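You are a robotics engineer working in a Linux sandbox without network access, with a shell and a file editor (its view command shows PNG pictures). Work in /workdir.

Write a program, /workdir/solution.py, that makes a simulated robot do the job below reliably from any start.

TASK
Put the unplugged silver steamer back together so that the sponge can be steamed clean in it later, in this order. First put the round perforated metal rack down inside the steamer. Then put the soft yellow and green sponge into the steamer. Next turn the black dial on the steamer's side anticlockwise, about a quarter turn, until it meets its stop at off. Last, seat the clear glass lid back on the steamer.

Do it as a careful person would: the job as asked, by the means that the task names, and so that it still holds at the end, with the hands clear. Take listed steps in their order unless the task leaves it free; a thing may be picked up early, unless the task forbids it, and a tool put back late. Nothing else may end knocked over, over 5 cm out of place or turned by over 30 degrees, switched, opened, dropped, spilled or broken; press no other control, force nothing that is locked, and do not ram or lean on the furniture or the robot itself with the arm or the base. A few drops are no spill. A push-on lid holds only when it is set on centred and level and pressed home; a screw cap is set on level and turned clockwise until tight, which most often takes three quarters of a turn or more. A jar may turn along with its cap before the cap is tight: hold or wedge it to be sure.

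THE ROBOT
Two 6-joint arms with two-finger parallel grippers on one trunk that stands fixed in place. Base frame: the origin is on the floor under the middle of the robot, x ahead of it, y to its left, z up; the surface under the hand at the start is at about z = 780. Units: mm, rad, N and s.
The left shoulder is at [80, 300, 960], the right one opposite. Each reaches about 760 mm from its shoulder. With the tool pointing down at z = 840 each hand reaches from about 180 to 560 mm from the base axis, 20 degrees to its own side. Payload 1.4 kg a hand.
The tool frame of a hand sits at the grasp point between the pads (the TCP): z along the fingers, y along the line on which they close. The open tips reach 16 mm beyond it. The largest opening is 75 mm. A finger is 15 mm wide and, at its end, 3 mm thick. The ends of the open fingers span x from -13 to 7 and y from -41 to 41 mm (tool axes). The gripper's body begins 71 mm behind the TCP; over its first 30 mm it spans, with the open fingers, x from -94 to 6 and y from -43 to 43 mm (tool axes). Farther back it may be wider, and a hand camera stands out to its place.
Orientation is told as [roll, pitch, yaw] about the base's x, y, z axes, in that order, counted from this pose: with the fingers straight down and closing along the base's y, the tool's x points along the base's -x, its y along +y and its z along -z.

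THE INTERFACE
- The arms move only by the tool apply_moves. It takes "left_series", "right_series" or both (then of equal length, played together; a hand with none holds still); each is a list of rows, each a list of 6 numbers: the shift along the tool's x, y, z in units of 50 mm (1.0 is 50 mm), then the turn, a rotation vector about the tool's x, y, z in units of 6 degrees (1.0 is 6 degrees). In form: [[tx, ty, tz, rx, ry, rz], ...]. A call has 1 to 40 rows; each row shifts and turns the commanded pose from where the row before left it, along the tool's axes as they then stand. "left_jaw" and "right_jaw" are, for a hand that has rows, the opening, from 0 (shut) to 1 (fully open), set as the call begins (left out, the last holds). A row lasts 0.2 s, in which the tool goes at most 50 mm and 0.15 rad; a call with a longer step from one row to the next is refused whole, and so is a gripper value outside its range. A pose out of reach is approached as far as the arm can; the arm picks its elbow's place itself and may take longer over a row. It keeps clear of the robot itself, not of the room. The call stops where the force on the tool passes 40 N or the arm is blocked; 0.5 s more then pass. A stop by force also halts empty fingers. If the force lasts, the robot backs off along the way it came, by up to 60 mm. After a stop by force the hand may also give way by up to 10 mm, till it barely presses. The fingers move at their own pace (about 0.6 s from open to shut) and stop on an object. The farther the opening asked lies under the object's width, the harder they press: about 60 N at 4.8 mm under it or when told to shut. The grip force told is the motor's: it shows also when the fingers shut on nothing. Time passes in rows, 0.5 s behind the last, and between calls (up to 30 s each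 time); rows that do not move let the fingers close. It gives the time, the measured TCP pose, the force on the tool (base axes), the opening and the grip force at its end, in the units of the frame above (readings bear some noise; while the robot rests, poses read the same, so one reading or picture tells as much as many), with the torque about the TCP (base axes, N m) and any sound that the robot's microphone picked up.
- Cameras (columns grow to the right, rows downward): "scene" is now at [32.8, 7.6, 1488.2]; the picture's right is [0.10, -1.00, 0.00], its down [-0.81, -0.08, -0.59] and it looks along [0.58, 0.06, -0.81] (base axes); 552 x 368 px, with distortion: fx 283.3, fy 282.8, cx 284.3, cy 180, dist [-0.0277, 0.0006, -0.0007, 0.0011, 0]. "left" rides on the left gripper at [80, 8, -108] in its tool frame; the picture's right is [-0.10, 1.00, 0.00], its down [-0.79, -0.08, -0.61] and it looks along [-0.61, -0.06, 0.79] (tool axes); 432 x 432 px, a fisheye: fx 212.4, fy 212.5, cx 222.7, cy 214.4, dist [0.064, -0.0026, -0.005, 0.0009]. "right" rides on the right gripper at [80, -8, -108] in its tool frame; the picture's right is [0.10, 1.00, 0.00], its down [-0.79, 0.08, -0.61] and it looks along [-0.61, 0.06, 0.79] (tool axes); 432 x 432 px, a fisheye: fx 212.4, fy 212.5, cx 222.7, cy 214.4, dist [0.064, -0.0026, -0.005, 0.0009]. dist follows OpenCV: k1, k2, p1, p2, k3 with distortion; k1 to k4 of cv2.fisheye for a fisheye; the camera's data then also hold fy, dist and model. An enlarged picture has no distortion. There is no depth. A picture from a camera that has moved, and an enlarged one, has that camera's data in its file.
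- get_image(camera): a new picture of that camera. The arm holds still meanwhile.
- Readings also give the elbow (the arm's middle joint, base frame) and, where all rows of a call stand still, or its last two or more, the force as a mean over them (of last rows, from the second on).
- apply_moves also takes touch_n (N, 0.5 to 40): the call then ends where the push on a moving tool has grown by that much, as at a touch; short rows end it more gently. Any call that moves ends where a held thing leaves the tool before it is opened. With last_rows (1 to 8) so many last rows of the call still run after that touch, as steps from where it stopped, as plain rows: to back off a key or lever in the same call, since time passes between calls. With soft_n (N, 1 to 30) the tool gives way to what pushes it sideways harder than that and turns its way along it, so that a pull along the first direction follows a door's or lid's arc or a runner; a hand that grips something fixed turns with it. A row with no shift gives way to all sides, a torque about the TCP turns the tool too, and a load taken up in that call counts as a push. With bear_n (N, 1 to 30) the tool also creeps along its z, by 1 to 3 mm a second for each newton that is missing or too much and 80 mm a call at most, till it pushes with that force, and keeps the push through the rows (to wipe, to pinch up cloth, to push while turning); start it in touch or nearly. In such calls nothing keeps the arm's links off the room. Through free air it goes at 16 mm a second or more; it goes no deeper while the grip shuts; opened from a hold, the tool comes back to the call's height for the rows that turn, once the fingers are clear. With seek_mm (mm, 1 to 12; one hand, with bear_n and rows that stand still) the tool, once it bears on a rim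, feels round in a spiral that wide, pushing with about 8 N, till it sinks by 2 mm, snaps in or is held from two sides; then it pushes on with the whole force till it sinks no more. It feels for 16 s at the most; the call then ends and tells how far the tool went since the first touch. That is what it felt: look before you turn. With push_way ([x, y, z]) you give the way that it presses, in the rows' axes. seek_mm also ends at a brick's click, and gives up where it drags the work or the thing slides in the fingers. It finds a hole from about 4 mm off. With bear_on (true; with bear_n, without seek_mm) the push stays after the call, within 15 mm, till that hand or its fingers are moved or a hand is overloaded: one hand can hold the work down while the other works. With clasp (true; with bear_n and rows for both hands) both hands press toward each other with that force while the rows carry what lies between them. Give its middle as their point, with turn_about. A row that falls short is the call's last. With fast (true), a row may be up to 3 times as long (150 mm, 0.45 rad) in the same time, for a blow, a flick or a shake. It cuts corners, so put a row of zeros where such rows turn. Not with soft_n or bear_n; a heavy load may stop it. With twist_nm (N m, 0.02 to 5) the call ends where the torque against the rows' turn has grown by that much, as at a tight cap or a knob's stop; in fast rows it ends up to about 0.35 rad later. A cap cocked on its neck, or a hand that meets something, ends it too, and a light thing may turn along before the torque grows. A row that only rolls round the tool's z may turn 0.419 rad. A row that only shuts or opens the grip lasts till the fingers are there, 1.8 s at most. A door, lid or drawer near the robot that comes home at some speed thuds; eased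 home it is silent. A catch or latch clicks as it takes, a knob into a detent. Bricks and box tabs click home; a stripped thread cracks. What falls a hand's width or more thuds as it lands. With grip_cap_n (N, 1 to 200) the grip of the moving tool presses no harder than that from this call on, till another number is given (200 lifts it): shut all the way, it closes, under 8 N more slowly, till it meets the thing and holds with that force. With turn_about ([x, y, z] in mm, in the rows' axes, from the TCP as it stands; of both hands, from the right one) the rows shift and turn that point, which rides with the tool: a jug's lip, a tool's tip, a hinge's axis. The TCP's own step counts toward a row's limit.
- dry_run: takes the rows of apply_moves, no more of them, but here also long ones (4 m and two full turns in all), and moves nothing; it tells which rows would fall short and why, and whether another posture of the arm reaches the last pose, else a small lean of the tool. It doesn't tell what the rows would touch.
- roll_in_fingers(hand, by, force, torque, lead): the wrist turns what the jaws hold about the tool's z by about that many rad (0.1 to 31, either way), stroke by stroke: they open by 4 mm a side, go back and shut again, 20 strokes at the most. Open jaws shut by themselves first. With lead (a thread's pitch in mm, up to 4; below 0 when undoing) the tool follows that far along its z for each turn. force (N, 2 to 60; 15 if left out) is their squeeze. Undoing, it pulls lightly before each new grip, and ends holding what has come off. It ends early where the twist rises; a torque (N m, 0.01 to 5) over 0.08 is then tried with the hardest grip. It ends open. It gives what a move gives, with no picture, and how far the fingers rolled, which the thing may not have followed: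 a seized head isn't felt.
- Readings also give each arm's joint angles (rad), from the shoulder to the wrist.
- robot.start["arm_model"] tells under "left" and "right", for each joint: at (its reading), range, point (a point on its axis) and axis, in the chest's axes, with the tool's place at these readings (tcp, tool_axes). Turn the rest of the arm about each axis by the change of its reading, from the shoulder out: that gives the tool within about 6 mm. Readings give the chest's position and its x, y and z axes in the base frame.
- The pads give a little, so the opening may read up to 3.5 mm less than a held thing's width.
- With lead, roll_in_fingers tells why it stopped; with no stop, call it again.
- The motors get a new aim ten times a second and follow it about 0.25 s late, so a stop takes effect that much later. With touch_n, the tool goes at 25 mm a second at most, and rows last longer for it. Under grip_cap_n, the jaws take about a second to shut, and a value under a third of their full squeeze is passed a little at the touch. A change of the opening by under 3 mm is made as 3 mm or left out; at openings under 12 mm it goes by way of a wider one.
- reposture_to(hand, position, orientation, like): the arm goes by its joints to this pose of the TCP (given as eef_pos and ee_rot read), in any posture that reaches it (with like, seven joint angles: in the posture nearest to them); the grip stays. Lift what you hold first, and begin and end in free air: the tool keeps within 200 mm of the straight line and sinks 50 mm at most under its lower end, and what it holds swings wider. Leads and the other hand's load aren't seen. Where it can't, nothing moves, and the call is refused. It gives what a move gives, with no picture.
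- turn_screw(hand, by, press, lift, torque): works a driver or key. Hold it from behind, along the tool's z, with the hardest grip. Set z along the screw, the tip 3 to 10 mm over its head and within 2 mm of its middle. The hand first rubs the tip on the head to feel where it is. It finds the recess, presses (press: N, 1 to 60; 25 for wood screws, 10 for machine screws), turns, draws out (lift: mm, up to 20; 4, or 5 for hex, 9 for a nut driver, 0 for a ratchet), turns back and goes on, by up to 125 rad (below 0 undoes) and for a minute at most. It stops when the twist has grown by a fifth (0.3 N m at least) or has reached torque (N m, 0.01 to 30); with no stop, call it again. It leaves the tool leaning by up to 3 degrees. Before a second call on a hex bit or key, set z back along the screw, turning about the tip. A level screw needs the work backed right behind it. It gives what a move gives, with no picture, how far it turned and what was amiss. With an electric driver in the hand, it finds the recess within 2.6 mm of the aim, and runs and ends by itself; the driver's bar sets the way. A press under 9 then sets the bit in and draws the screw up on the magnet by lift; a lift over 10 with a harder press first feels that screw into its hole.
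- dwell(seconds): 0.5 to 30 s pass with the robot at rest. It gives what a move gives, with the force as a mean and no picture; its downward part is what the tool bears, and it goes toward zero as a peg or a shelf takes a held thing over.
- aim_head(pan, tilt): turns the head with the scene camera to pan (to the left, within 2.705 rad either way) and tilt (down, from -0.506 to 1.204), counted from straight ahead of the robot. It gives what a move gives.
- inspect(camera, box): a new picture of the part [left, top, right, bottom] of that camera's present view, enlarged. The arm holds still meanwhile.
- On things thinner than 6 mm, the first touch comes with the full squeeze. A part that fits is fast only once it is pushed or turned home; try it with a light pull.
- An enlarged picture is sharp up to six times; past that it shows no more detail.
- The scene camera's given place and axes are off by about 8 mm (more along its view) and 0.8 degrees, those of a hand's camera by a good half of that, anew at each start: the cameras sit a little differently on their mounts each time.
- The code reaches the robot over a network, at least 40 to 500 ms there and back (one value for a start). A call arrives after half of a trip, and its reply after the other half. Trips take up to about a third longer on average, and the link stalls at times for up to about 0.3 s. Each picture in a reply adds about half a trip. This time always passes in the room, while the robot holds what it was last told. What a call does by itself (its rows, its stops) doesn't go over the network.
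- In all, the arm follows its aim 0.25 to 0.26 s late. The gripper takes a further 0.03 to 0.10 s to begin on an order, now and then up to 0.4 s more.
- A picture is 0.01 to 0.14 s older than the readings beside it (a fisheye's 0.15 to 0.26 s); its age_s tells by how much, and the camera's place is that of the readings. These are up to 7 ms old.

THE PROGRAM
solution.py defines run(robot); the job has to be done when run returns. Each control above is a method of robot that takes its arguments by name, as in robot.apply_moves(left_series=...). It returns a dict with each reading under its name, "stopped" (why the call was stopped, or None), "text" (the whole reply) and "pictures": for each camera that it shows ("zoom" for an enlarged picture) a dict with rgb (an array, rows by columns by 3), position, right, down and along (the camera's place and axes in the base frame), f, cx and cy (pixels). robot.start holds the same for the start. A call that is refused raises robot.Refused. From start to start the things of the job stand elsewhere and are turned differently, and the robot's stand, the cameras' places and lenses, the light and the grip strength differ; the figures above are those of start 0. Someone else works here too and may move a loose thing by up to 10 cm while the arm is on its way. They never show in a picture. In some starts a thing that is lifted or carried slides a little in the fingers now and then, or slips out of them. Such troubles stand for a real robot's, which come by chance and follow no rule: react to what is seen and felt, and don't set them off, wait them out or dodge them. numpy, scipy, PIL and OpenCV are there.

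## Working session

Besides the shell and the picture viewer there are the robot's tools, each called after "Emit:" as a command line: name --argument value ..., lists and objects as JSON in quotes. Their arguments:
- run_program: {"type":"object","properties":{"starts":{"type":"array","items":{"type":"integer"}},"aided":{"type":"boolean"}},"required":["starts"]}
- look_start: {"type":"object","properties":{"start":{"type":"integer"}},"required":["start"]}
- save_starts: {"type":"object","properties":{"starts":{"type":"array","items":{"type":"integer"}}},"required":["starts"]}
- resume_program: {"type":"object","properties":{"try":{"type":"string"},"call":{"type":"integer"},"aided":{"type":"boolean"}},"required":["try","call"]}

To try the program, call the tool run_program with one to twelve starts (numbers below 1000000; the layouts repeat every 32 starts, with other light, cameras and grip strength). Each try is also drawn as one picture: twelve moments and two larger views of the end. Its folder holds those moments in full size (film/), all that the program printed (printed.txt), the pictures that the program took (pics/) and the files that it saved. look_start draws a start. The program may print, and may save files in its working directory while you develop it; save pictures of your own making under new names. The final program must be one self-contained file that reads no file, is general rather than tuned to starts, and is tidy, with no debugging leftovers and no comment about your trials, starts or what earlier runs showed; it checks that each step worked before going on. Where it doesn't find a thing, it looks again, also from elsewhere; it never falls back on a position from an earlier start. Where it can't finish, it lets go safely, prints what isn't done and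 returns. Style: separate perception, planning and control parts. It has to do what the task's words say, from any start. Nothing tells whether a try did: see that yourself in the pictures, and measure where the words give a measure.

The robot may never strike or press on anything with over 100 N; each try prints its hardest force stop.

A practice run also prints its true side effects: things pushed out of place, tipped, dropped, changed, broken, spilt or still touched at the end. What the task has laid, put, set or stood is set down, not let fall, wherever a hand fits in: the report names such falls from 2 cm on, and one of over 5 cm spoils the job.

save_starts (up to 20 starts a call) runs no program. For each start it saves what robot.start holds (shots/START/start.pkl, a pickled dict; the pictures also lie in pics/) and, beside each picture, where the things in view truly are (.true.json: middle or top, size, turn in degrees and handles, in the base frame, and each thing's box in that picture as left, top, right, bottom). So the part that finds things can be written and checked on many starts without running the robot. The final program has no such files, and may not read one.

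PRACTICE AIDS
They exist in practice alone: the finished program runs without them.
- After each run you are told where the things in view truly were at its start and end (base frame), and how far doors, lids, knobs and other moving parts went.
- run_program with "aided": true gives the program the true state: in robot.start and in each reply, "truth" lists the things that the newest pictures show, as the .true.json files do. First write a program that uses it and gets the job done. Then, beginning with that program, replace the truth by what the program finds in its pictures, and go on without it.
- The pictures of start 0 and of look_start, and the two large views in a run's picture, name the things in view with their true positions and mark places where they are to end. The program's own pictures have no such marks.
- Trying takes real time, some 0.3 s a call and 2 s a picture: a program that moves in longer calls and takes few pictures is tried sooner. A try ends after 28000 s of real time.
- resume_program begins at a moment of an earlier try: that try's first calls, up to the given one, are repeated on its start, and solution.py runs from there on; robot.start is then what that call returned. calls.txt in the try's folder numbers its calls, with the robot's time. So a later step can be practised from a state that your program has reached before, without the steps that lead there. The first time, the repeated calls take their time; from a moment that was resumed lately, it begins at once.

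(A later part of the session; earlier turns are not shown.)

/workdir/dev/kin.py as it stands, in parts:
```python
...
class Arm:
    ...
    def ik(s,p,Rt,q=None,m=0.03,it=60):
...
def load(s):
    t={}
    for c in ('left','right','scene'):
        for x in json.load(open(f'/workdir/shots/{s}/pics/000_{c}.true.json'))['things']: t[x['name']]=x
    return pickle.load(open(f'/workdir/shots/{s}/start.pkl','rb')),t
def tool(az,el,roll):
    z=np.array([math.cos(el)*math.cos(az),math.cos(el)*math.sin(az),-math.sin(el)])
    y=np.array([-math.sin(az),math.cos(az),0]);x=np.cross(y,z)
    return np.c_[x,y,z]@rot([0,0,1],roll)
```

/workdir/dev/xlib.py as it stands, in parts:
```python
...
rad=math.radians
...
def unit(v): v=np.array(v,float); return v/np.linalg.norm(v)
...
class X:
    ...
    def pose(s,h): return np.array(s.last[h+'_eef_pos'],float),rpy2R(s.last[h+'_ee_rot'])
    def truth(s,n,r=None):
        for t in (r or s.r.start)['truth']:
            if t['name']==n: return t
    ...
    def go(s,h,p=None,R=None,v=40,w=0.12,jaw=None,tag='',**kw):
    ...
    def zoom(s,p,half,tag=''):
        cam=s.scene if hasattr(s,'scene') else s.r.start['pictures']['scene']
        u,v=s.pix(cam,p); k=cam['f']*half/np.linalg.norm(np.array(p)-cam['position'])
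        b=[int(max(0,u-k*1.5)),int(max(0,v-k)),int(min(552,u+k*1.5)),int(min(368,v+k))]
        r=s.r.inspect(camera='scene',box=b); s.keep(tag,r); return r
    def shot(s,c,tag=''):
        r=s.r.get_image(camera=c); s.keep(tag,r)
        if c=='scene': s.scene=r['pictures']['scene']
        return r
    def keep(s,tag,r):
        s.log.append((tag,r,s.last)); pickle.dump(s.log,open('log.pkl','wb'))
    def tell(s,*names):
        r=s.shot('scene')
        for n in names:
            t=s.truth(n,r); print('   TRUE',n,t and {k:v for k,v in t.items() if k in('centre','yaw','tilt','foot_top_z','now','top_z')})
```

View /workdir/dev/v.png

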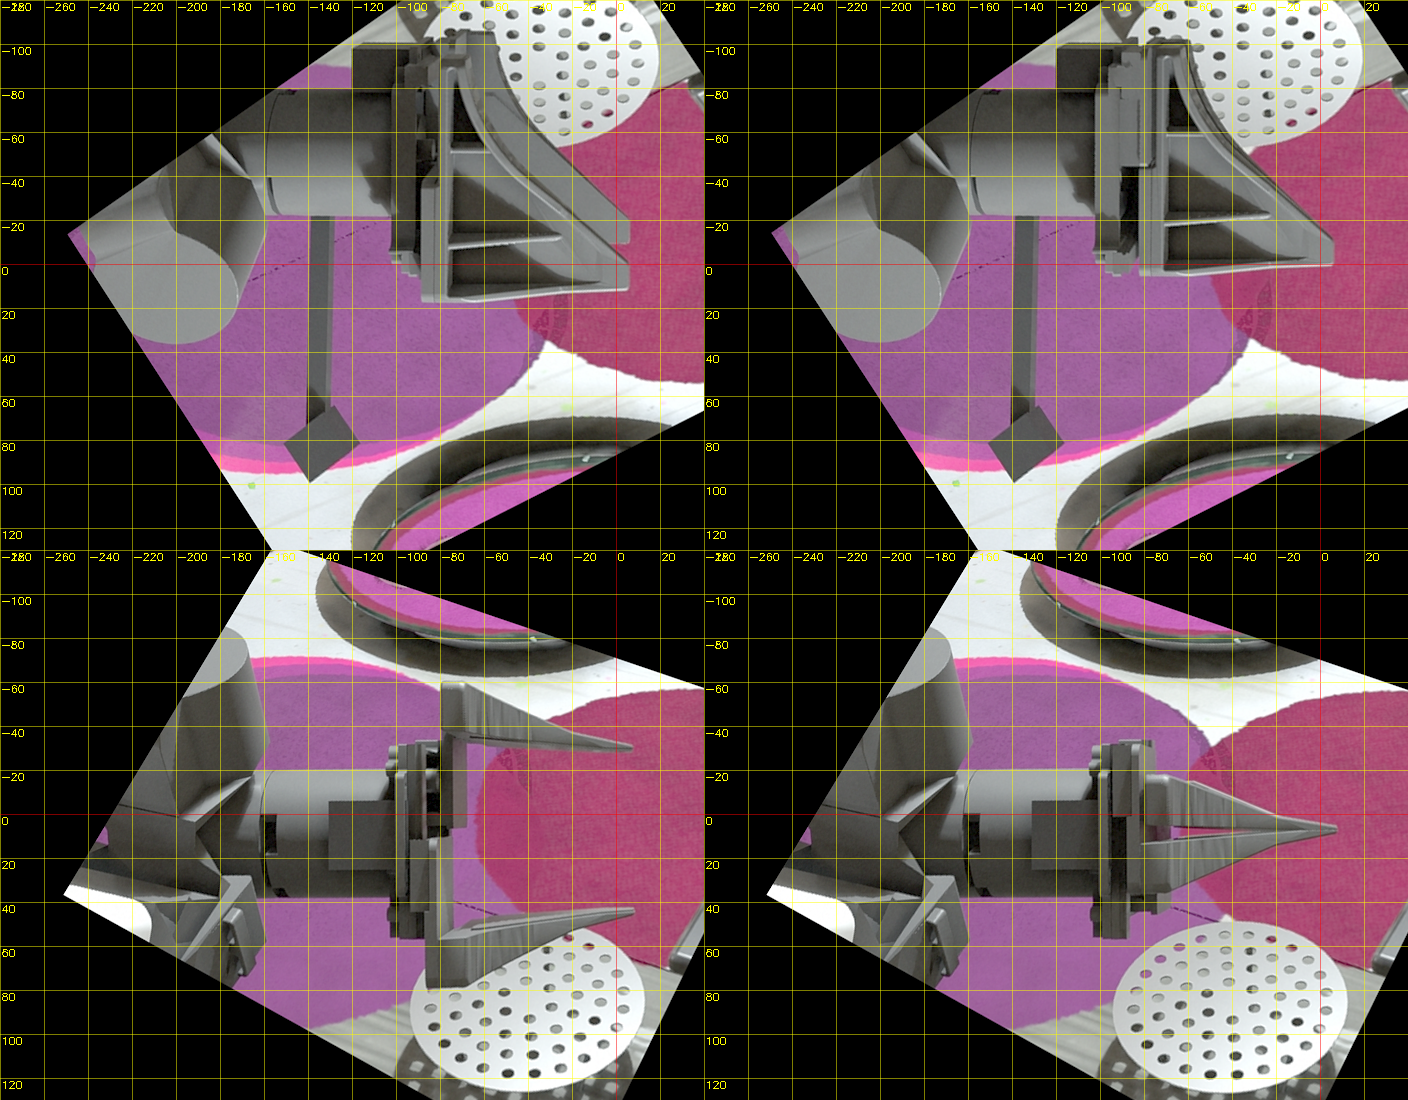

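```bash
cd /workdir/dev && cat > k2.py <<'E'
from kin import *
for s in (1,6,4,0,29,13):
    d,t=load(s);a=Arm(d,'right');c=np.array(t['steaming rack']['centre']);c[2]=840
    print('start',s,c, t['food steamer']['centre'])
    for roll in (90,-90):
        row=[]
        for az in range(-75,91,15):
            best='--'
            for el in (0,5,10,15,20,25,30):
                R=tool(math.radians(az),math.radians(el),math.radians(roll))
                p=c-62*np.array([math.cos(math.radians(az)),math.sin(math.radians(az)),0])
                q,e=a.ik(p,R,np.array([0,0.5,2.2,-0.3,1.57,math.radians(roll)]),m=0.04)
                if e<1: best='%2d'%el;break
            row.append(best)
        print(' roll',roll,'\t',' '.join(row), '  x axis z',R[2,0].round(1),tool(0,0,math.radians(roll))[:,0])
print(list(range(-75,91,15)))
E
python3 k2.py
```

```text
start 1 [ 475. -319.  840.] [415.0, -40.0, 900.0]
 roll 90 	 -- -- -- 20 25 25 20 10  5  5 30 --   x axis z -0.0 [ 0.  1. -0.]
 roll -90 	 20  5  5 10 20 25 25 20  5 -- -- --   x axis z -0.0 [ 0. -1. -0.]
start 6 [ 502. -279.  840.] [492.0, -13.0, 900.0]
 roll 90 	 -- --  5 15 25 25 20 10  5  5 20 --   x axis z -0.0 [ 0.  1. -0.]
 roll -90 	 30  5  5 10 15 20 25 20 10 -- -- --   x axis z -0.0 [ 0. -1. -0.]
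start 4 [ 578. -312.  840.] [553.0, -50.0, 900.0]
 roll 90 	 -- --  5 15 15 15 10  5  0  5 -- --   x axis z -0.0 [ 0.  1. -0.]
 roll -90 	 --  0  0  5 10 15 15 10  5 -- -- --   x axis z -0.0 [ 0. -1. -0.]
start 0 [ 671. -267.  840.] [607.0, 17.0, 900.0]
 roll 90 	 --  0  0  5  5  5  0  0  0  0 -- --   x axis z -0.0 [ 0.  1. -0.]
 roll -90 	 --  0  0  0  0  5  5  5  0  0 -- --   x axis z -0.0 [ 0. -1. -0.]
start 29 [ 689. -141.  840.] [653.0, 100.0, 900.0]
 roll 90 	 -- --  0  0  0  0  0  0  0  0 -- --   x axis z -0.0 [ 0.  1. -0.]
 roll -90 	 -- -- --  0  0  0  0  0  0  0  0 --   x axis z -0.0 [ 0. -1. -0.]
start 13 [ 597. -358.  840.] [445.0, -47.0, 900.0]
 roll 90 	 --  5  5 10 15 10  5  0  0 20 -- --   x axis z -0.0 [ 0.  1. -0.]
 roll -90 	 --  0  0  5 10 15 15 10  5 -- -- --   x axis z -0.0 [ 0. -1. -0.]
[-75, -60, -45, -30, -15, 0, 15, 30, 45, 60, 75, 90]
```

```bash
cd /workdir && cat > dev/e3.py <<'E'
def run(robot):
    x=X(robot); h='right'
    rk=np.array(x.truth('steaming rack')['centre']); st=np.array(x.truth('food steamer')['centre']); rk[2]=840
    p,R=x.cmd[h]
    x.go(h,p+[0,0,80],tag='up')
    R=tool(40,10,90)
    x.go(h,rk-R[:,2]*150+[0,0,90],tool(30,25,90),tag='pre0',jaw=0.5)
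    x.go(h,rk-R[:,2]*130,R,tag='pre')
    x.shot(h,'pre'); x.keep('prez',robot.inspect(camera=h,box=[110,100,330,320]))
    x.go(h,rk-R[:,2]*62-[0,0,8],R,v=15,tag='at')
    x.shot(h,'at'); x.zoom(rk,110,'at')
    x.go(h,jaw=0,tag='shut');x.go(h,jaw=0,tag='shut')
    x.shot(h,'shut'); x.zoom(rk,110,'shut'); x.tell('steaming rack')
    x.go(h,x.cmd[h][0]+[0,0,280],tool(40,0,90),v=25,tag='lift')
    x.tell('steaming rack');x.shot(h,'lifted')
    R=tool(30,0,90)
    c=np.array([st[0],st[1],1110])
    x.go(h,c-R[:,2]*62,R,v=25,tag='over')
    r=x.shot('scene'); t=x.truth('steaming rack',r); print(t)
    e=np.array(t['centre'])-c; e[2]=0
    x.go(h,x.cmd[h][0]-e,tag='corr')
    x.tell('steaming rack');x.shot(h,'over');x.zoom(c,130,'over')
    x.go(h,x.cmd[h][0]-[0,0,45],v=10,tag='down')
    x.tell('steaming rack')
    x.go(h,jaw=0.5,tag='open');x.go(h,tag='open')
    x.go(h,x.cmd[h][0]-R[:,2]*60+[0,0,30],tag='back')
    x.tell('steaming rack');x.zoom([st[0],st[1],1000],130,'after')
    R=tool(25,55,0)
    x.go(h,[st[0]+40,st[1]+20,1090],R,jaw=1)
    x.shot(h,'look')
E
cat dev/xlib.py dev/e3.py > solution.py
cat > dev/show.py <<'E'
import sys,pickle,numpy as np
from PIL import Image,ImageDraw
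run=sys.argv[1];cols=int(sys.argv[2]);sz=int(sys.argv[3]);tags=sys.argv[4:]
L=pickle.load(open(f'/workdir/runs/{run}/log.pkl','rb'))
ims=[]
for tag,r,last in L:
    if not tag or (tags and tag not in tags): continue
    for k,c in r['pictures'].items():
        i=Image.fromarray((255*(c['rgb']/255)**0.75).astype('uint8'));i=i.resize((int(i.width*sz/max(i.size)),int(i.height*sz/max(i.size))),Image.LANCZOS)
        ImageDraw.Draw(i).text((3,3),tag+' '+k,fill='yellow');ims.append(i)
W=max(i.width for i in ims);H=max(i.height for i in ims)
im=Image.new('RGB',(W*cols,H*((len(ims)+cols-1)//cols)))
for k,i in enumerate(ims): im.paste(i,(W*(k%cols),H*(k//cols)))
im.save('/workdir/dev/v.png')
E
```

```text
(no output)
```

Emit:
run_program --starts '[4]' --aided true

```text
start 4: the program ran to its end; ended at 27 s after 31 calls; force stops 0; side effects: trivet was dropped, not set down; steaming rack was let fall 16 cm into its place; picture: runs/006_start4/film.png
truly, at the start (base frame, mm): steaming rack middle [578.0, -312.0, 810.0], turned 88.0 degrees; food steamer middle [553.0, -50.0, 900.0], turned -90.0 degrees; sponge middle [312.0, -297.0, 796.0]; food steamer heat dial middle [438.0, -50.0, 832.0], turned to 120.0 degrees (shut 210.0, open 0.0); food steamer lid middle [487.0, 233.0, 811.0], turned 69.0 degrees; net mat middle [697.0, -592.0, 782.0], its own corners [[848.0, -730.0, 783.0], [851.0, -457.0, 781.0], [562.0, -439.0, 781.0], [543.0, -727.0, 782.0]], 100% lying open
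truly, at the end (base frame, mm): steaming rack middle [533.0, -68.0, 873.0], turned 90.0 degrees; food steamer middle [553.0, -50.0, 900.0], turned -90.0 degrees; sponge middle [312.0, -297.0, 796.0]; food steamer heat dial middle [438.0, -50.0, 832.0], turned to 120.0 degrees (shut 210.0, open 0.0); food steamer lid middle [487.0, 233.0, 811.0], turned 69.0 degrees; food steamer cord middle [765.0, -23.0, 793.0]; raw flower cracker middle [809.0, 78.0, 786.0]
truly, parts that move: food steamer heat dial turns from 210 (shut) to 0 (open) degrees: 120 at the start, 120 to 120 on the way, 120 at the end
.0 pos [ 282.8 -572.3  962. ] err [-1.5  2.1 -5.3] rerr [ 0.6  0.6 -0.1] F [-1.9, 2.2, -3.6] op 75.0 0.1  
pre0 r t 4.3 pos [ 465.7 -409.9  951.6] err [ 0.9 -2.9 -4.4] rerr [-0.   0.9 -0.3] F [2.5, -4.0, -0.3] op 38.0 0.0  
pre r t 5.5 pos [ 480.  -396.5  862.7] err [ 0.1 -2.2  0.1] rerr [-0.4  0.3 -0.7] F [-3.9, 0.5, 2.8] op 38.0 0.0  
at r t 7.5 pos [ 529.2 -352.3  844.8] err [-2.  -1.1  2. ] rerr [-0.   0.1  0.1] F [-4.3, 0.8, 3.9] op 38.0 0.0  
shut r t 9.0 pos [ 530.2 -352.7  846. ] err [-1.  -1.5  3.2] rerr [-0.3 -0.4  0.2] F [-2.2, 0.7, 3.1] op 2.5 54.0  
shut r t 9.9 pos [ 530.3 -352.7  846.1] err [-0.9 -1.5  3.3] rerr [-0.4 -0.4  0.2] F [-3.1, 0.8, 2.1] op 2.5 54.1  
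   TRUE steaming rack {'centre': [580.0, -311.0, 814.0], 'yaw': 90.0, 'tilt': 8, 'foot_top_z': [767.0, 860.0]}
lift r t 13.5 pos [ 533.9 -351.6 1108.3] err [  2.7  -0.4 -14.5] rerr [ 0.7  1.9 -0.3] F [1.3, -0.8, -4.8] op 2.3 54.4  
   TRUE steaming rack {'centre': [596.0, -305.0, 1084.0], 'yaw': 85.0, 'tilt': 3, 'foot_top_z': [1048.0, 1120.0]}
over r t 16.8 pos [ 499.3  -81.5 1094.6] err [ -0.   -0.5 -15.4] rerr [-0.8  2.8  0.3] F [-2.6, -1.0, -1.0] op 2.3 54.4  
{'name': 'steaming rack', 'centre': [571.0, -54.0, 1069.0], 'size': [160.0, 160.0, 61.0], 'yaw': 72.0, 'tilt': 3, 'foot_top_z': [1033.0, 1104.0]}
corr r t 17.9 pos [ 483.7  -78.  1093.2] err [  2.4  -1.  -16.8] rerr [-0.9  2.9  0.3] F [5.5, 0.8, -1.8] op 2.3 53.7  
   TRUE steaming rack {'centre': [556.0, -51.0, 1067.0], 'yaw': 72.0, 'tilt': 4, 'foot_top_z': [1031.0, 1103.0]}
down r t 20.1 pos [ 481.1  -78.1 1054.5] err [ -0.2  -1.1 -10.5] rerr [-0.7  2.5  0.3] F [0.3, -1.1, 2.4] op 2.3 54.3  
   TRUE steaming rack {'centre': [553.0, -52.0, 1029.0], 'yaw': 72.0, 'tilt': 3, 'foot_top_z': [995.0, 1064.0]}
open r t 21.4 pos [ 481.4  -78.  1060.7] err [ 0.1 -1.  -4.3] rerr [-0.2  0.9  0.2] F [0.2, -0.9, 0.8] op 37.4 0.1  
open r t 22.2 pos [ 481.3  -78.  1060.7] err [-0.  -1.  -4.3] rerr [-0.2  0.9  0.2] F [0.2, -0.6, 0.2] op 37.4 0.0  
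back r t 23.3 pos [ 431.2 -105.5 1098.8] err [1.9 1.5 3.8] rerr [ 0.3 -0.9  0.2] F [3.5, 2.3, 0.8] op 37.4 0.1  
   TRUE steaming rack {'centre': [533.0, -68.0, 873.0], 'yaw': 90.0, 'tilt': 45, 'foot_top_z': [771.0, 975.0]}
 r t 26.8 pos [ 557.1  -48.2 1088.9] err [-35.9 -18.2  -1.1] rerr [20.6  0.3 -9. ] F [0.1, -0.2, -0.1] op 75.0 0.0  [('right hand out of reach, approached as far as the arm can', "row 12 (row 12: the arm can't take that pose from this posture; short by 4.0 mm and 0.035 rad)")]
```

```bash
cd /workdir && python3 dev/show.py 006_start4 4 400
```

```text
(no output)
```

View /workdir/dev/v.png

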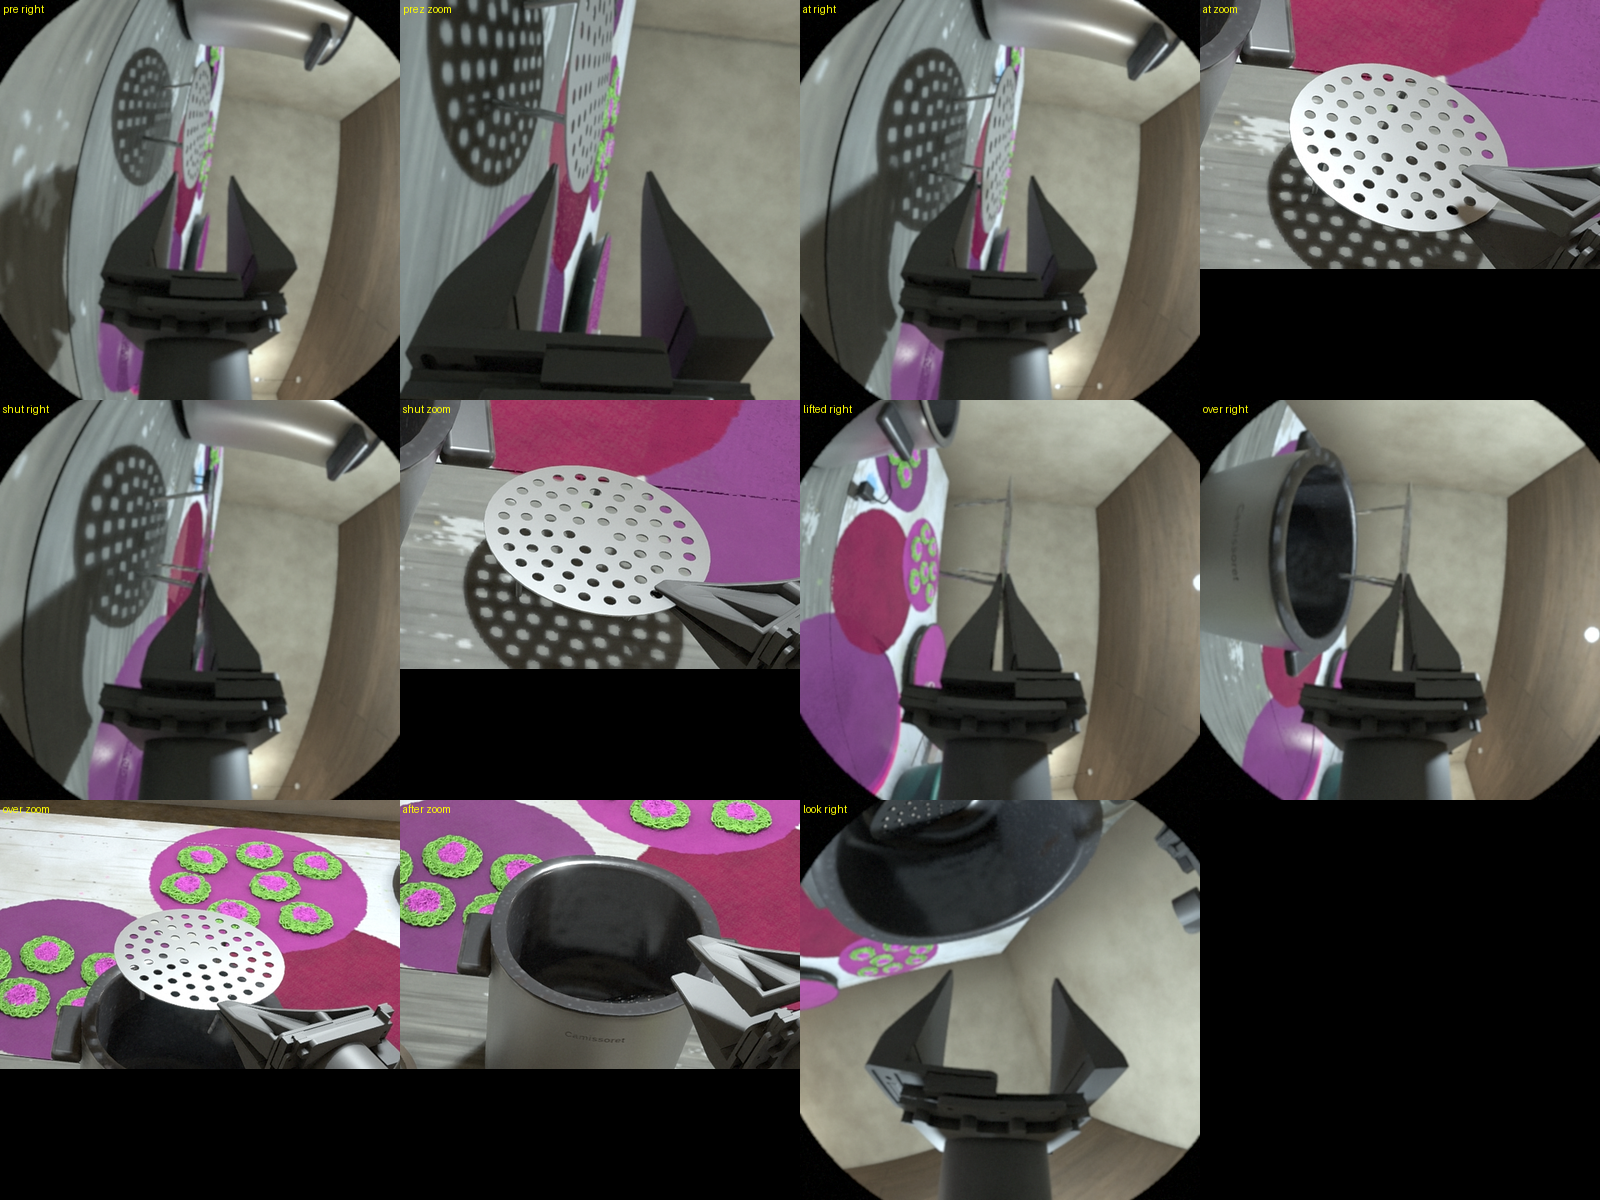

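```bash
cd /workdir/dev && cat > cam.py <<'E'
import numpy as np,cv2,json
def loadpic(f):
    c=json.load(open(f[:-4]+'.json'))
    c={k:(np.array(v) if isinstance(v,list) else v) for k,v in c.items()}
    c['rgb']=cv2.imread(f)[...,::-1].copy(); return c
def project(c,P):
    d=np.asarray(P,float)-c['position'];x=d@c['right'];y=d@c['down'];z=d@c['along']
    m=c.get('model');k=c.get('dist')
    if m=='fisheye':
        r=np.hypot(x,y);t=np.arctan2(r,z);t2=t*t
        s=t*(1+t2*(k[0]+t2*(k[1]+t2*(k[2]+t2*k[3]))))/np.maximum(r,1e-9);x=x*s;y=y*s
    else:
        x=x/z;y=y/z
        if m=='radial':
            r2=x*x+y*y;g=1+r2*(k[0]+r2*(k[1]+r2*k[4]))
            x,y=x*g+2*k[2]*x*y+k[3]*(r2+2*x*x),y*g+k[2]*(r2+2*y*y)+2*k[3]*x*y
    return np.stack([c['cx']+c['f']*x,c['cy']+c.get('fy',c['f'])*y],-1)
def rect(c,o,ex,ey,half,S,grid=10,gam=0.6):
    a=np.arange(-half,half,1/S);U,V=np.meshgrid(a,a)
    uv=project(c,np.array(o)+U[...,None]*np.array(ex)+V[...,None]*np.array(ey)).astype('f')
    im=cv2.remap(c['rgb'],uv[...,0],uv[...,1],cv2.INTER_CUBIC);im=(255*(im/255)**gam).astype('uint8')
    if grid:
      for g in range(-int(half//grid)*grid,int(half),grid):
        X=int((g+half)*S)
        col=np.array([60,60,0] if g else [63,0,0],'uint8')
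        im[:,X]=im[:,X]//4*3+col;im[X]=im[X]//4*3+col
        if g%(2*grid)==0: cv2.putText(im,str(g),(X+1,10),0,0.35,(255,255,0));cv2.putText(im,str(g),(1,X+10),0,0.35,(255,255,0))
    return im
E
cat > g2.py <<'E'
from cam import *
import pickle
c=loadpic('../runs/003_start4/pics/001_zoom.png')
a=rect(c,[553,-50,1020],[0,-1,0],[-1,0,0],150,2.5)
L=pickle.load(open('../runs/006_start4/log.pkl','rb'))
c=[r for t,r,l in L if t=='at' and 'zoom' in r['pictures']][0]['pictures']['zoom']
b=rect(c,[578,-312,840],[0,-1,0],[-1,0,0],100,3.75)
cv2.imwrite('v.png',np.hstack([a,b])[...,::-1])
E
python3 g2.py
```

```text
(no output)
```

View /workdir/dev/v.png

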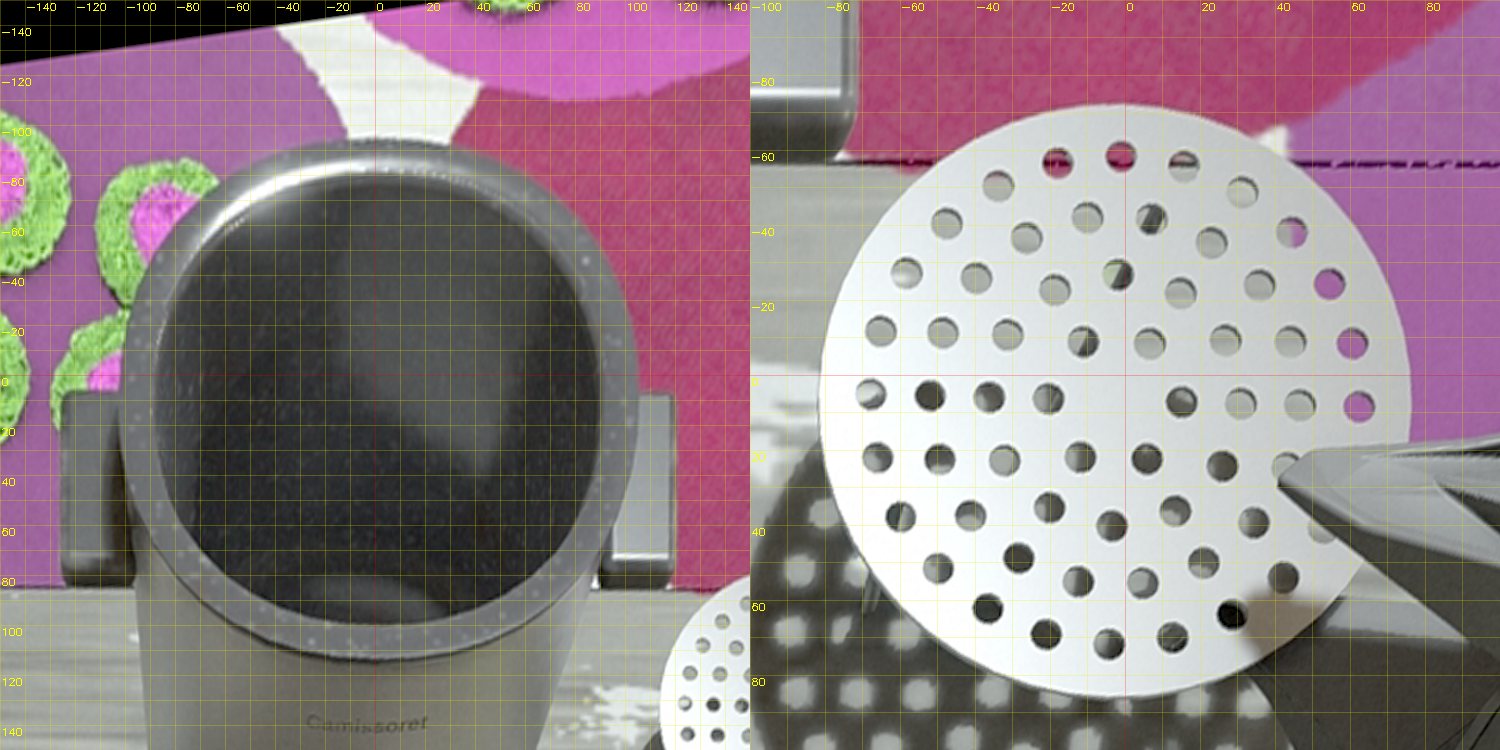

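```bash
cd /workdir/dev && cat > g3.py <<'E'
from cam import *
import pickle
from xlib import *
L=pickle.load(open('../runs/006_start4/log.pkl','rb'))
c1=[r for t,r,l in L if t=='prez'][0]['pictures']['zoom']
c2=loadpic('../runs/004_start4/pics/008_right.png')
c3=[r for t,r,l in L if t=='at' and 'right' in r['pictures']][0]['pictures']['right']
def view(c,o,half=110,S=3):
    d=unit((o-c['position'])*[1,1,0]);ex=np.array([d[1],-d[0],0])
    im=rect(c,o,ex,[0,0,-1],half,S,grid=0)
    def draw(P,col):
        for p in P:
            r=p-c['position'];q=c['position']+r*((o-c['position'])@d)/(r@d)-o
            cv2.circle(im,(int((q@ex+half)*S),int((-q[2]+half)*S)),1,col,-1)
    a=np.linspace(0,6.28,60);draw(np.c_[578+80*np.cos(a),-312+80*np.sin(a),840+0*a],(255,0,0))
    for k in range(3):
        t=rad(88+120*k);draw([np.array([578+50*np.cos(t),-312+50*np.sin(t),z]) for z in range(780,841,6)],(0,255,0))
    return im
o=np.array([578,-312,810.])
cv2.imwrite('v.png',np.hstack([view(c,o,S=2.4) for c in(c1,c2,c3)])[...,::-1])
E
python3 g3.py
```

```text
(no output)
```

View /workdir/dev/v.png

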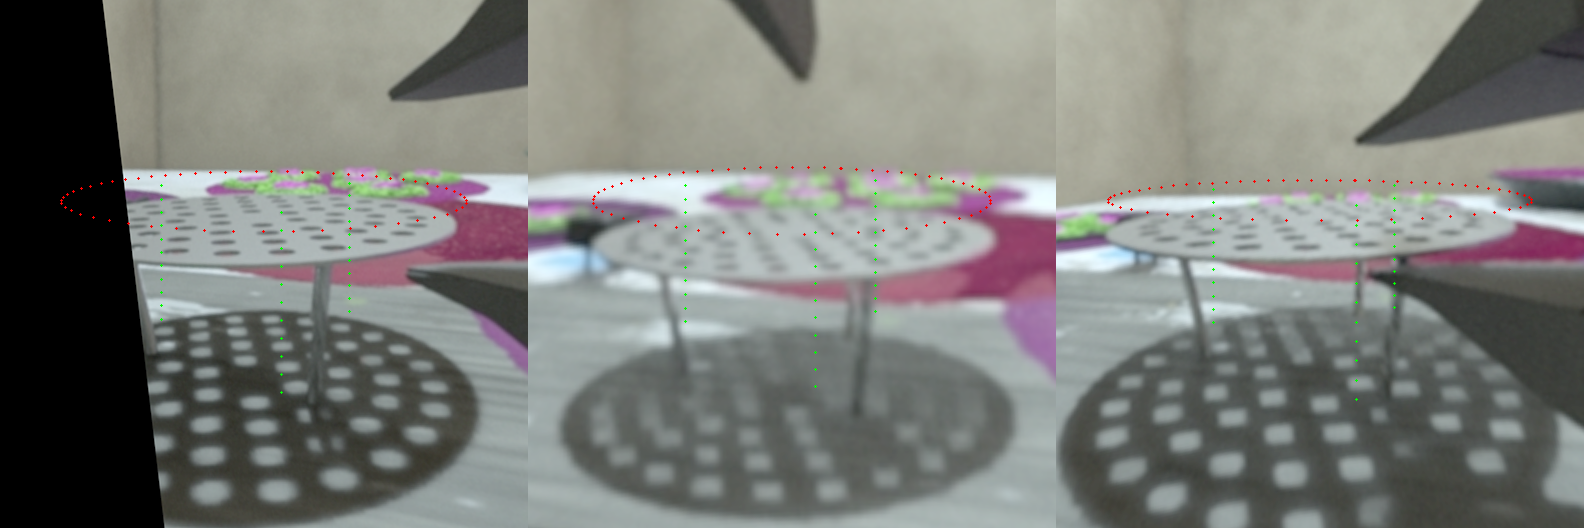

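```bash
cd /workdir && cat > dev/e4.py <<'E'
def run(robot):
    x=X(robot); h='right'
    rk=np.array(x.truth('steaming rack')['centre']); st=np.array(x.truth('food steamer')['centre']); rk[2]=840
    p,R=x.cmd[h]
    x.go(h,p+[0,0,80],tag='up')
    R=tool(40,10,90)
    x.go(h,rk-R[:,2]*150+[0,0,90],tool(30,25,90),tag='pre0',jaw=0.5)
    x.go(h,rk-R[:,2]*130,R,tag='pre')
    x.go(h,rk-R[:,2]*52-[0,0,8],R,v=15,tag='at')
    x.go(h,jaw=0,tag='shut');x.go(h,jaw=0,tag='shut')
    x.tell('steaming rack')
    x.go(h,x.cmd[h][0]+[0,0,280],tool(40,0,90),v=25,tag='lift')
    x.tell('steaming rack');x.shot(h,'lifted')
    for roll in (60,0,-30,-60,-90):
        R=tool(40,0,roll)
        x.go(h,[480,-250,1150],R,tag='roll')
        x.tell('steaming rack')
        x.zoom(x.pose(h)[0]+R[:,2]*60,100,'roll%d'%roll)
E
cat dev/xlib.py dev/e4.py > solution.py
```

```text
(no output)
```

Emit:
run_program --starts '[4]' --aided true

```text
start 4: the program ran to its end; ended at 25 s after 25 calls; force stops 0; side effects: trivet is still touched; picture: runs/007_start4/film.png
truly, at the start (base frame, mm): steaming rack middle [578.0, -312.0, 810.0], turned 88.0 degrees; food steamer middle [553.0, -50.0, 900.0], turned -90.0 degrees; sponge middle [312.0, -297.0, 796.0]; food steamer heat dial middle [438.0, -50.0, 832.0], turned to 120.0 degrees (shut 210.0, open 0.0); food steamer lid middle [487.0, 233.0, 811.0], turned 69.0 degrees; net mat middle [697.0, -592.0, 782.0], its own corners [[848.0, -730.0, 783.0], [851.0, -457.0, 781.0], [562.0, -439.0, 781.0], [543.0, -727.0, 782.0]], 100% lying open
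truly, at the end (base frame, mm): steaming rack middle [528.0, -206.0, 1169.0], turned -12.0 degrees; food steamer middle [553.0, -50.0, 900.0], turned -90.0 degrees; sponge middle [312.0, -297.0, 796.0]; food steamer heat dial middle [438.0, -50.0, 832.0], turned to 120.0 degrees (shut 210.0, open 0.0); food steamer lid middle [487.0, 233.0, 811.0], turned 69.0 degrees; food steamer plug middle [721.0, -130.0, 801.0], turned 89.0 degrees
truly, parts that move: food steamer heat dial turns from 210 (shut) to 0 (open) degrees: 120 at the start, 120 to 120 on the way, 120 at the end
up r t 1.0 pos [ 283.  -572.   961.3] err [-1.3  2.4 -6. ] rerr [ 0.6  0.6 -0.1] F [-3.1, 2.6, -4.0] op 75.0 0.1  
pre0 r t 4.6 pos [ 465.2 -410.1  951.7] err [ 0.4 -3.1 -4.3] rerr [-0.   0.7 -0.5] F [-1.0, 1.3, -1.4] op 38.0 0.0  
pre r t 5.8 pos [ 479.3 -395.8  864. ] err [-0.6 -1.5  1.4] rerr [-0.2  0.4 -0.3] F [-4.4, 1.2, 3.3] op 38.0 0.0  
at r t 7.7 pos [ 536.4 -346.4  843.4] err [-2.4 -1.5  2.4] rerr [0.1 0.1 0.3] F [-3.6, 0.8, 2.1] op 38.0 0.1  
shut r t 8.7 pos [ 538.3 -347.   844.9] err [-0.5 -2.1  3.9] rerr [-0.4 -0.6  0. ] F [-2.6, 0.8, 1.9] op 2.5 54.1  
shut r t 9.6 pos [ 538.3 -347.   845. ] err [-0.5 -2.1  4. ] rerr [-0.4 -0.7  0.1] F [-1.4, 0.1, 2.9] op 2.5 54.2  
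   TRUE steaming rack {'centre': [585.0, -307.0, 814.0], 'yaw': 92.0, 'tilt': 8, 'foot_top_z': [768.0, 860.0]}
lift r t 12.8 pos [ 542.4 -345.2 1106.5] err [  3.6  -0.3 -14.5] rerr [ 0.6  1.8 -0.3] F [1.1, -1.2, -4.7] op 2.5 54.2  
   TRUE steaming rack {'centre': [589.0, -301.0, 1084.0], 'yaw': 92.0, 'tilt': 3, 'foot_top_z': [1048.0, 1120.0]}
roll r t 14.8 pos [ 482.5 -252.1 1144.9] err [ 2.5 -2.1 -5.1] rerr [0.3 1.4 0.2] F [4.4, -2.0, -0.5] op 2.5 54.0  
   TRUE steaming rack {'centre': [538.0, -218.0, 1126.0], 'yaw': 89.0, 'tilt': 28, 'foot_top_z': [1047.0, 1205.0]}
roll r t 17.8 pos [ 481.5 -251.8 1140.8] err [ 1.5 -1.8 -9.2] rerr [ 0.3  2.1 -0.1] F [5.4, -0.4, 0.8] op 2.5 53.5  
   TRUE steaming rack {'centre': [547.0, -228.0, 1145.0], 'yaw': 43.0, 'tilt': 87, 'foot_top_z': [1032.0, 1259.0]}
roll r t 19.9 pos [ 480.8 -251.1 1138.2] err [  0.8  -1.1 -11.8] rerr [ 0.6  2.8 -0.1] F [3.9, -1.7, 0.6] op 2.5 53.9  
   TRUE steaming rack {'centre': [544.0, -225.0, 1155.0], 'yaw': 10.0, 'tilt': 116, 'foot_top_z': [1041.0, 1269.0]}
roll r t 21.9 pos [ 481.5 -250.7 1136.7] err [  1.5  -0.7 -13.3] rerr [0.6 3.4 0.1] F [4.1, -1.7, -2.0] op 2.5 53.8  
   TRUE steaming rack {'centre': [538.0, -217.0, 1163.0], 'yaw': -7.0, 'tilt': 146, 'foot_top_z': [1076.0, 1251.0]}
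roll r t 24.1 pos [ 481.  -250.3 1137.6] err [  1.   -0.3 -12.4] rerr [0.4 3.1 0. ] F [3.2, -1.1, 1.6] op 2.5 53.8  
   TRUE steaming rack {'centre': [528.0, -206.0, 1169.0], 'yaw': -12.0, 'tilt': 176, 'foot_top_z': [1132.0, 1206.0]}
```

```bash
cd /workdir && python3 dev/show.py 007_start4 3 520
```

```text
(no output)
```

View /workdir/dev/v.png

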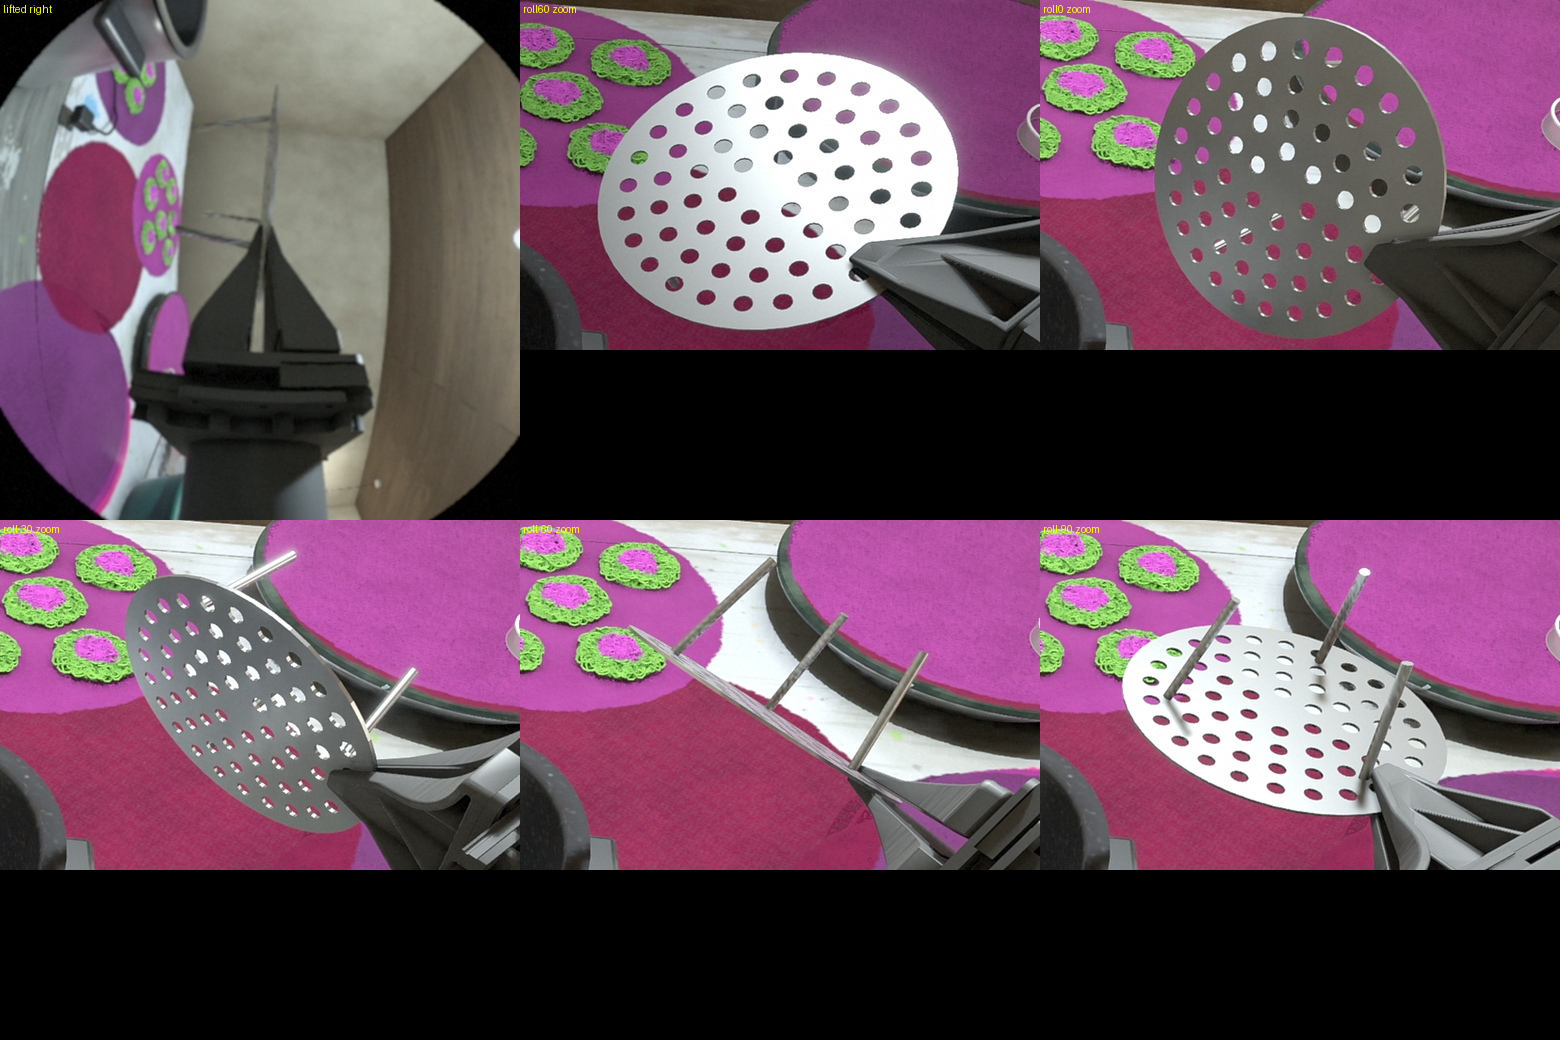

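```bash
cd /workdir/dev && cat > g4.py <<'E'
from cam import *
import pickle
from xlib import *
from scipy.optimize import least_squares
L=pickle.load(open('../runs/007_start4/log.pkl','rb'))
c=[r for t,r,l in L if t=='roll-90'][0]['pictures']['zoom']
k=552/520
f=lambda a:(np.array(a,float)-[1040,520])*k
base=f([(1170,697),(1320,663),(1365,779)]);tip=f([(1236,599),(1365,572),(1406,663)])
def holes():
    return np.array([[r*np.cos(2*np.pi*i/n),r*np.sin(2*np.pi*i/n),0] for r,n in((18,6),(34,12),(50,18),(66,24)) for i in range(n)])
g=c['rgb'].min(2); m=(g>150).astype('uint8')
n,lab,st,ce=cv2.connectedComponentsWithStats(1-m,connectivity=4)
hp=np.array([ce[i] for i in range(1,n) if 60<st[i,4]<220 and 13<st[i,2]<22 and ce[i][1]>110 and 90<ce[i][0]<430])
def pose(v): return v[:3],Rot.from_rotvec(v[3:6]).as_matrix()
def legs(v,r,z): a=v[6]+np.radians([0,120,240]);return np.c_[r*np.cos(a),r*np.sin(a),[z]*3]
def res(v,w):
    p,R=pose(v);out=[]
    for P,obs in((legs(v,v[7],0),base),(legs(v,v[8],v[9]),tip)):
        uv=project(c,p+P@R.T);d=obs[:,None]-uv[None];i=np.linalg.norm(d,axis=2).argmin(1);out+=list(d[range(3),i].ravel())
    uv=project(c,p+holes()@R.T);d=hp[:,None]-uv[None];i=np.linalg.norm(d,axis=2).argmin(1);out+=list(w*d[range(len(hp)),i].ravel())
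    return out
best=None
for y in range(0,60,4):
  for l in range(0,120,30):
    r=least_squares(res,[528,-206,1139,0,0,rad(y),rad(l),58,45,58],args=(1,),loss='soft_l1',max_nfev=30)
    if best is None or r.cost<best.cost: best=r
v=best.x;print(len(hp),best.cost,v,np.degrees(v[5:7]))
im=c['rgb'].copy();p,R=pose(v)
a=np.linspace(0,6.28,90)
for P in(holes(),legs(v,v[7],0),legs(v,v[8],v[9]),np.c_[80*np.cos(a),80*np.sin(a),0*a]):
    for u in project(c,p+P@R.T): cv2.circle(im,tuple(np.round(u).astype(int)),1,(0,255,0),-1)
cv2.imwrite('v.png',im[...,::-1])
E
python3 g4.py
```

```text
35 15.412492993050947 [ 525.2 -207.5 1133.9    0.1    0.     0.8 -328.1   57.3   45.7   55.3] [    47.9 -18797.6]
```

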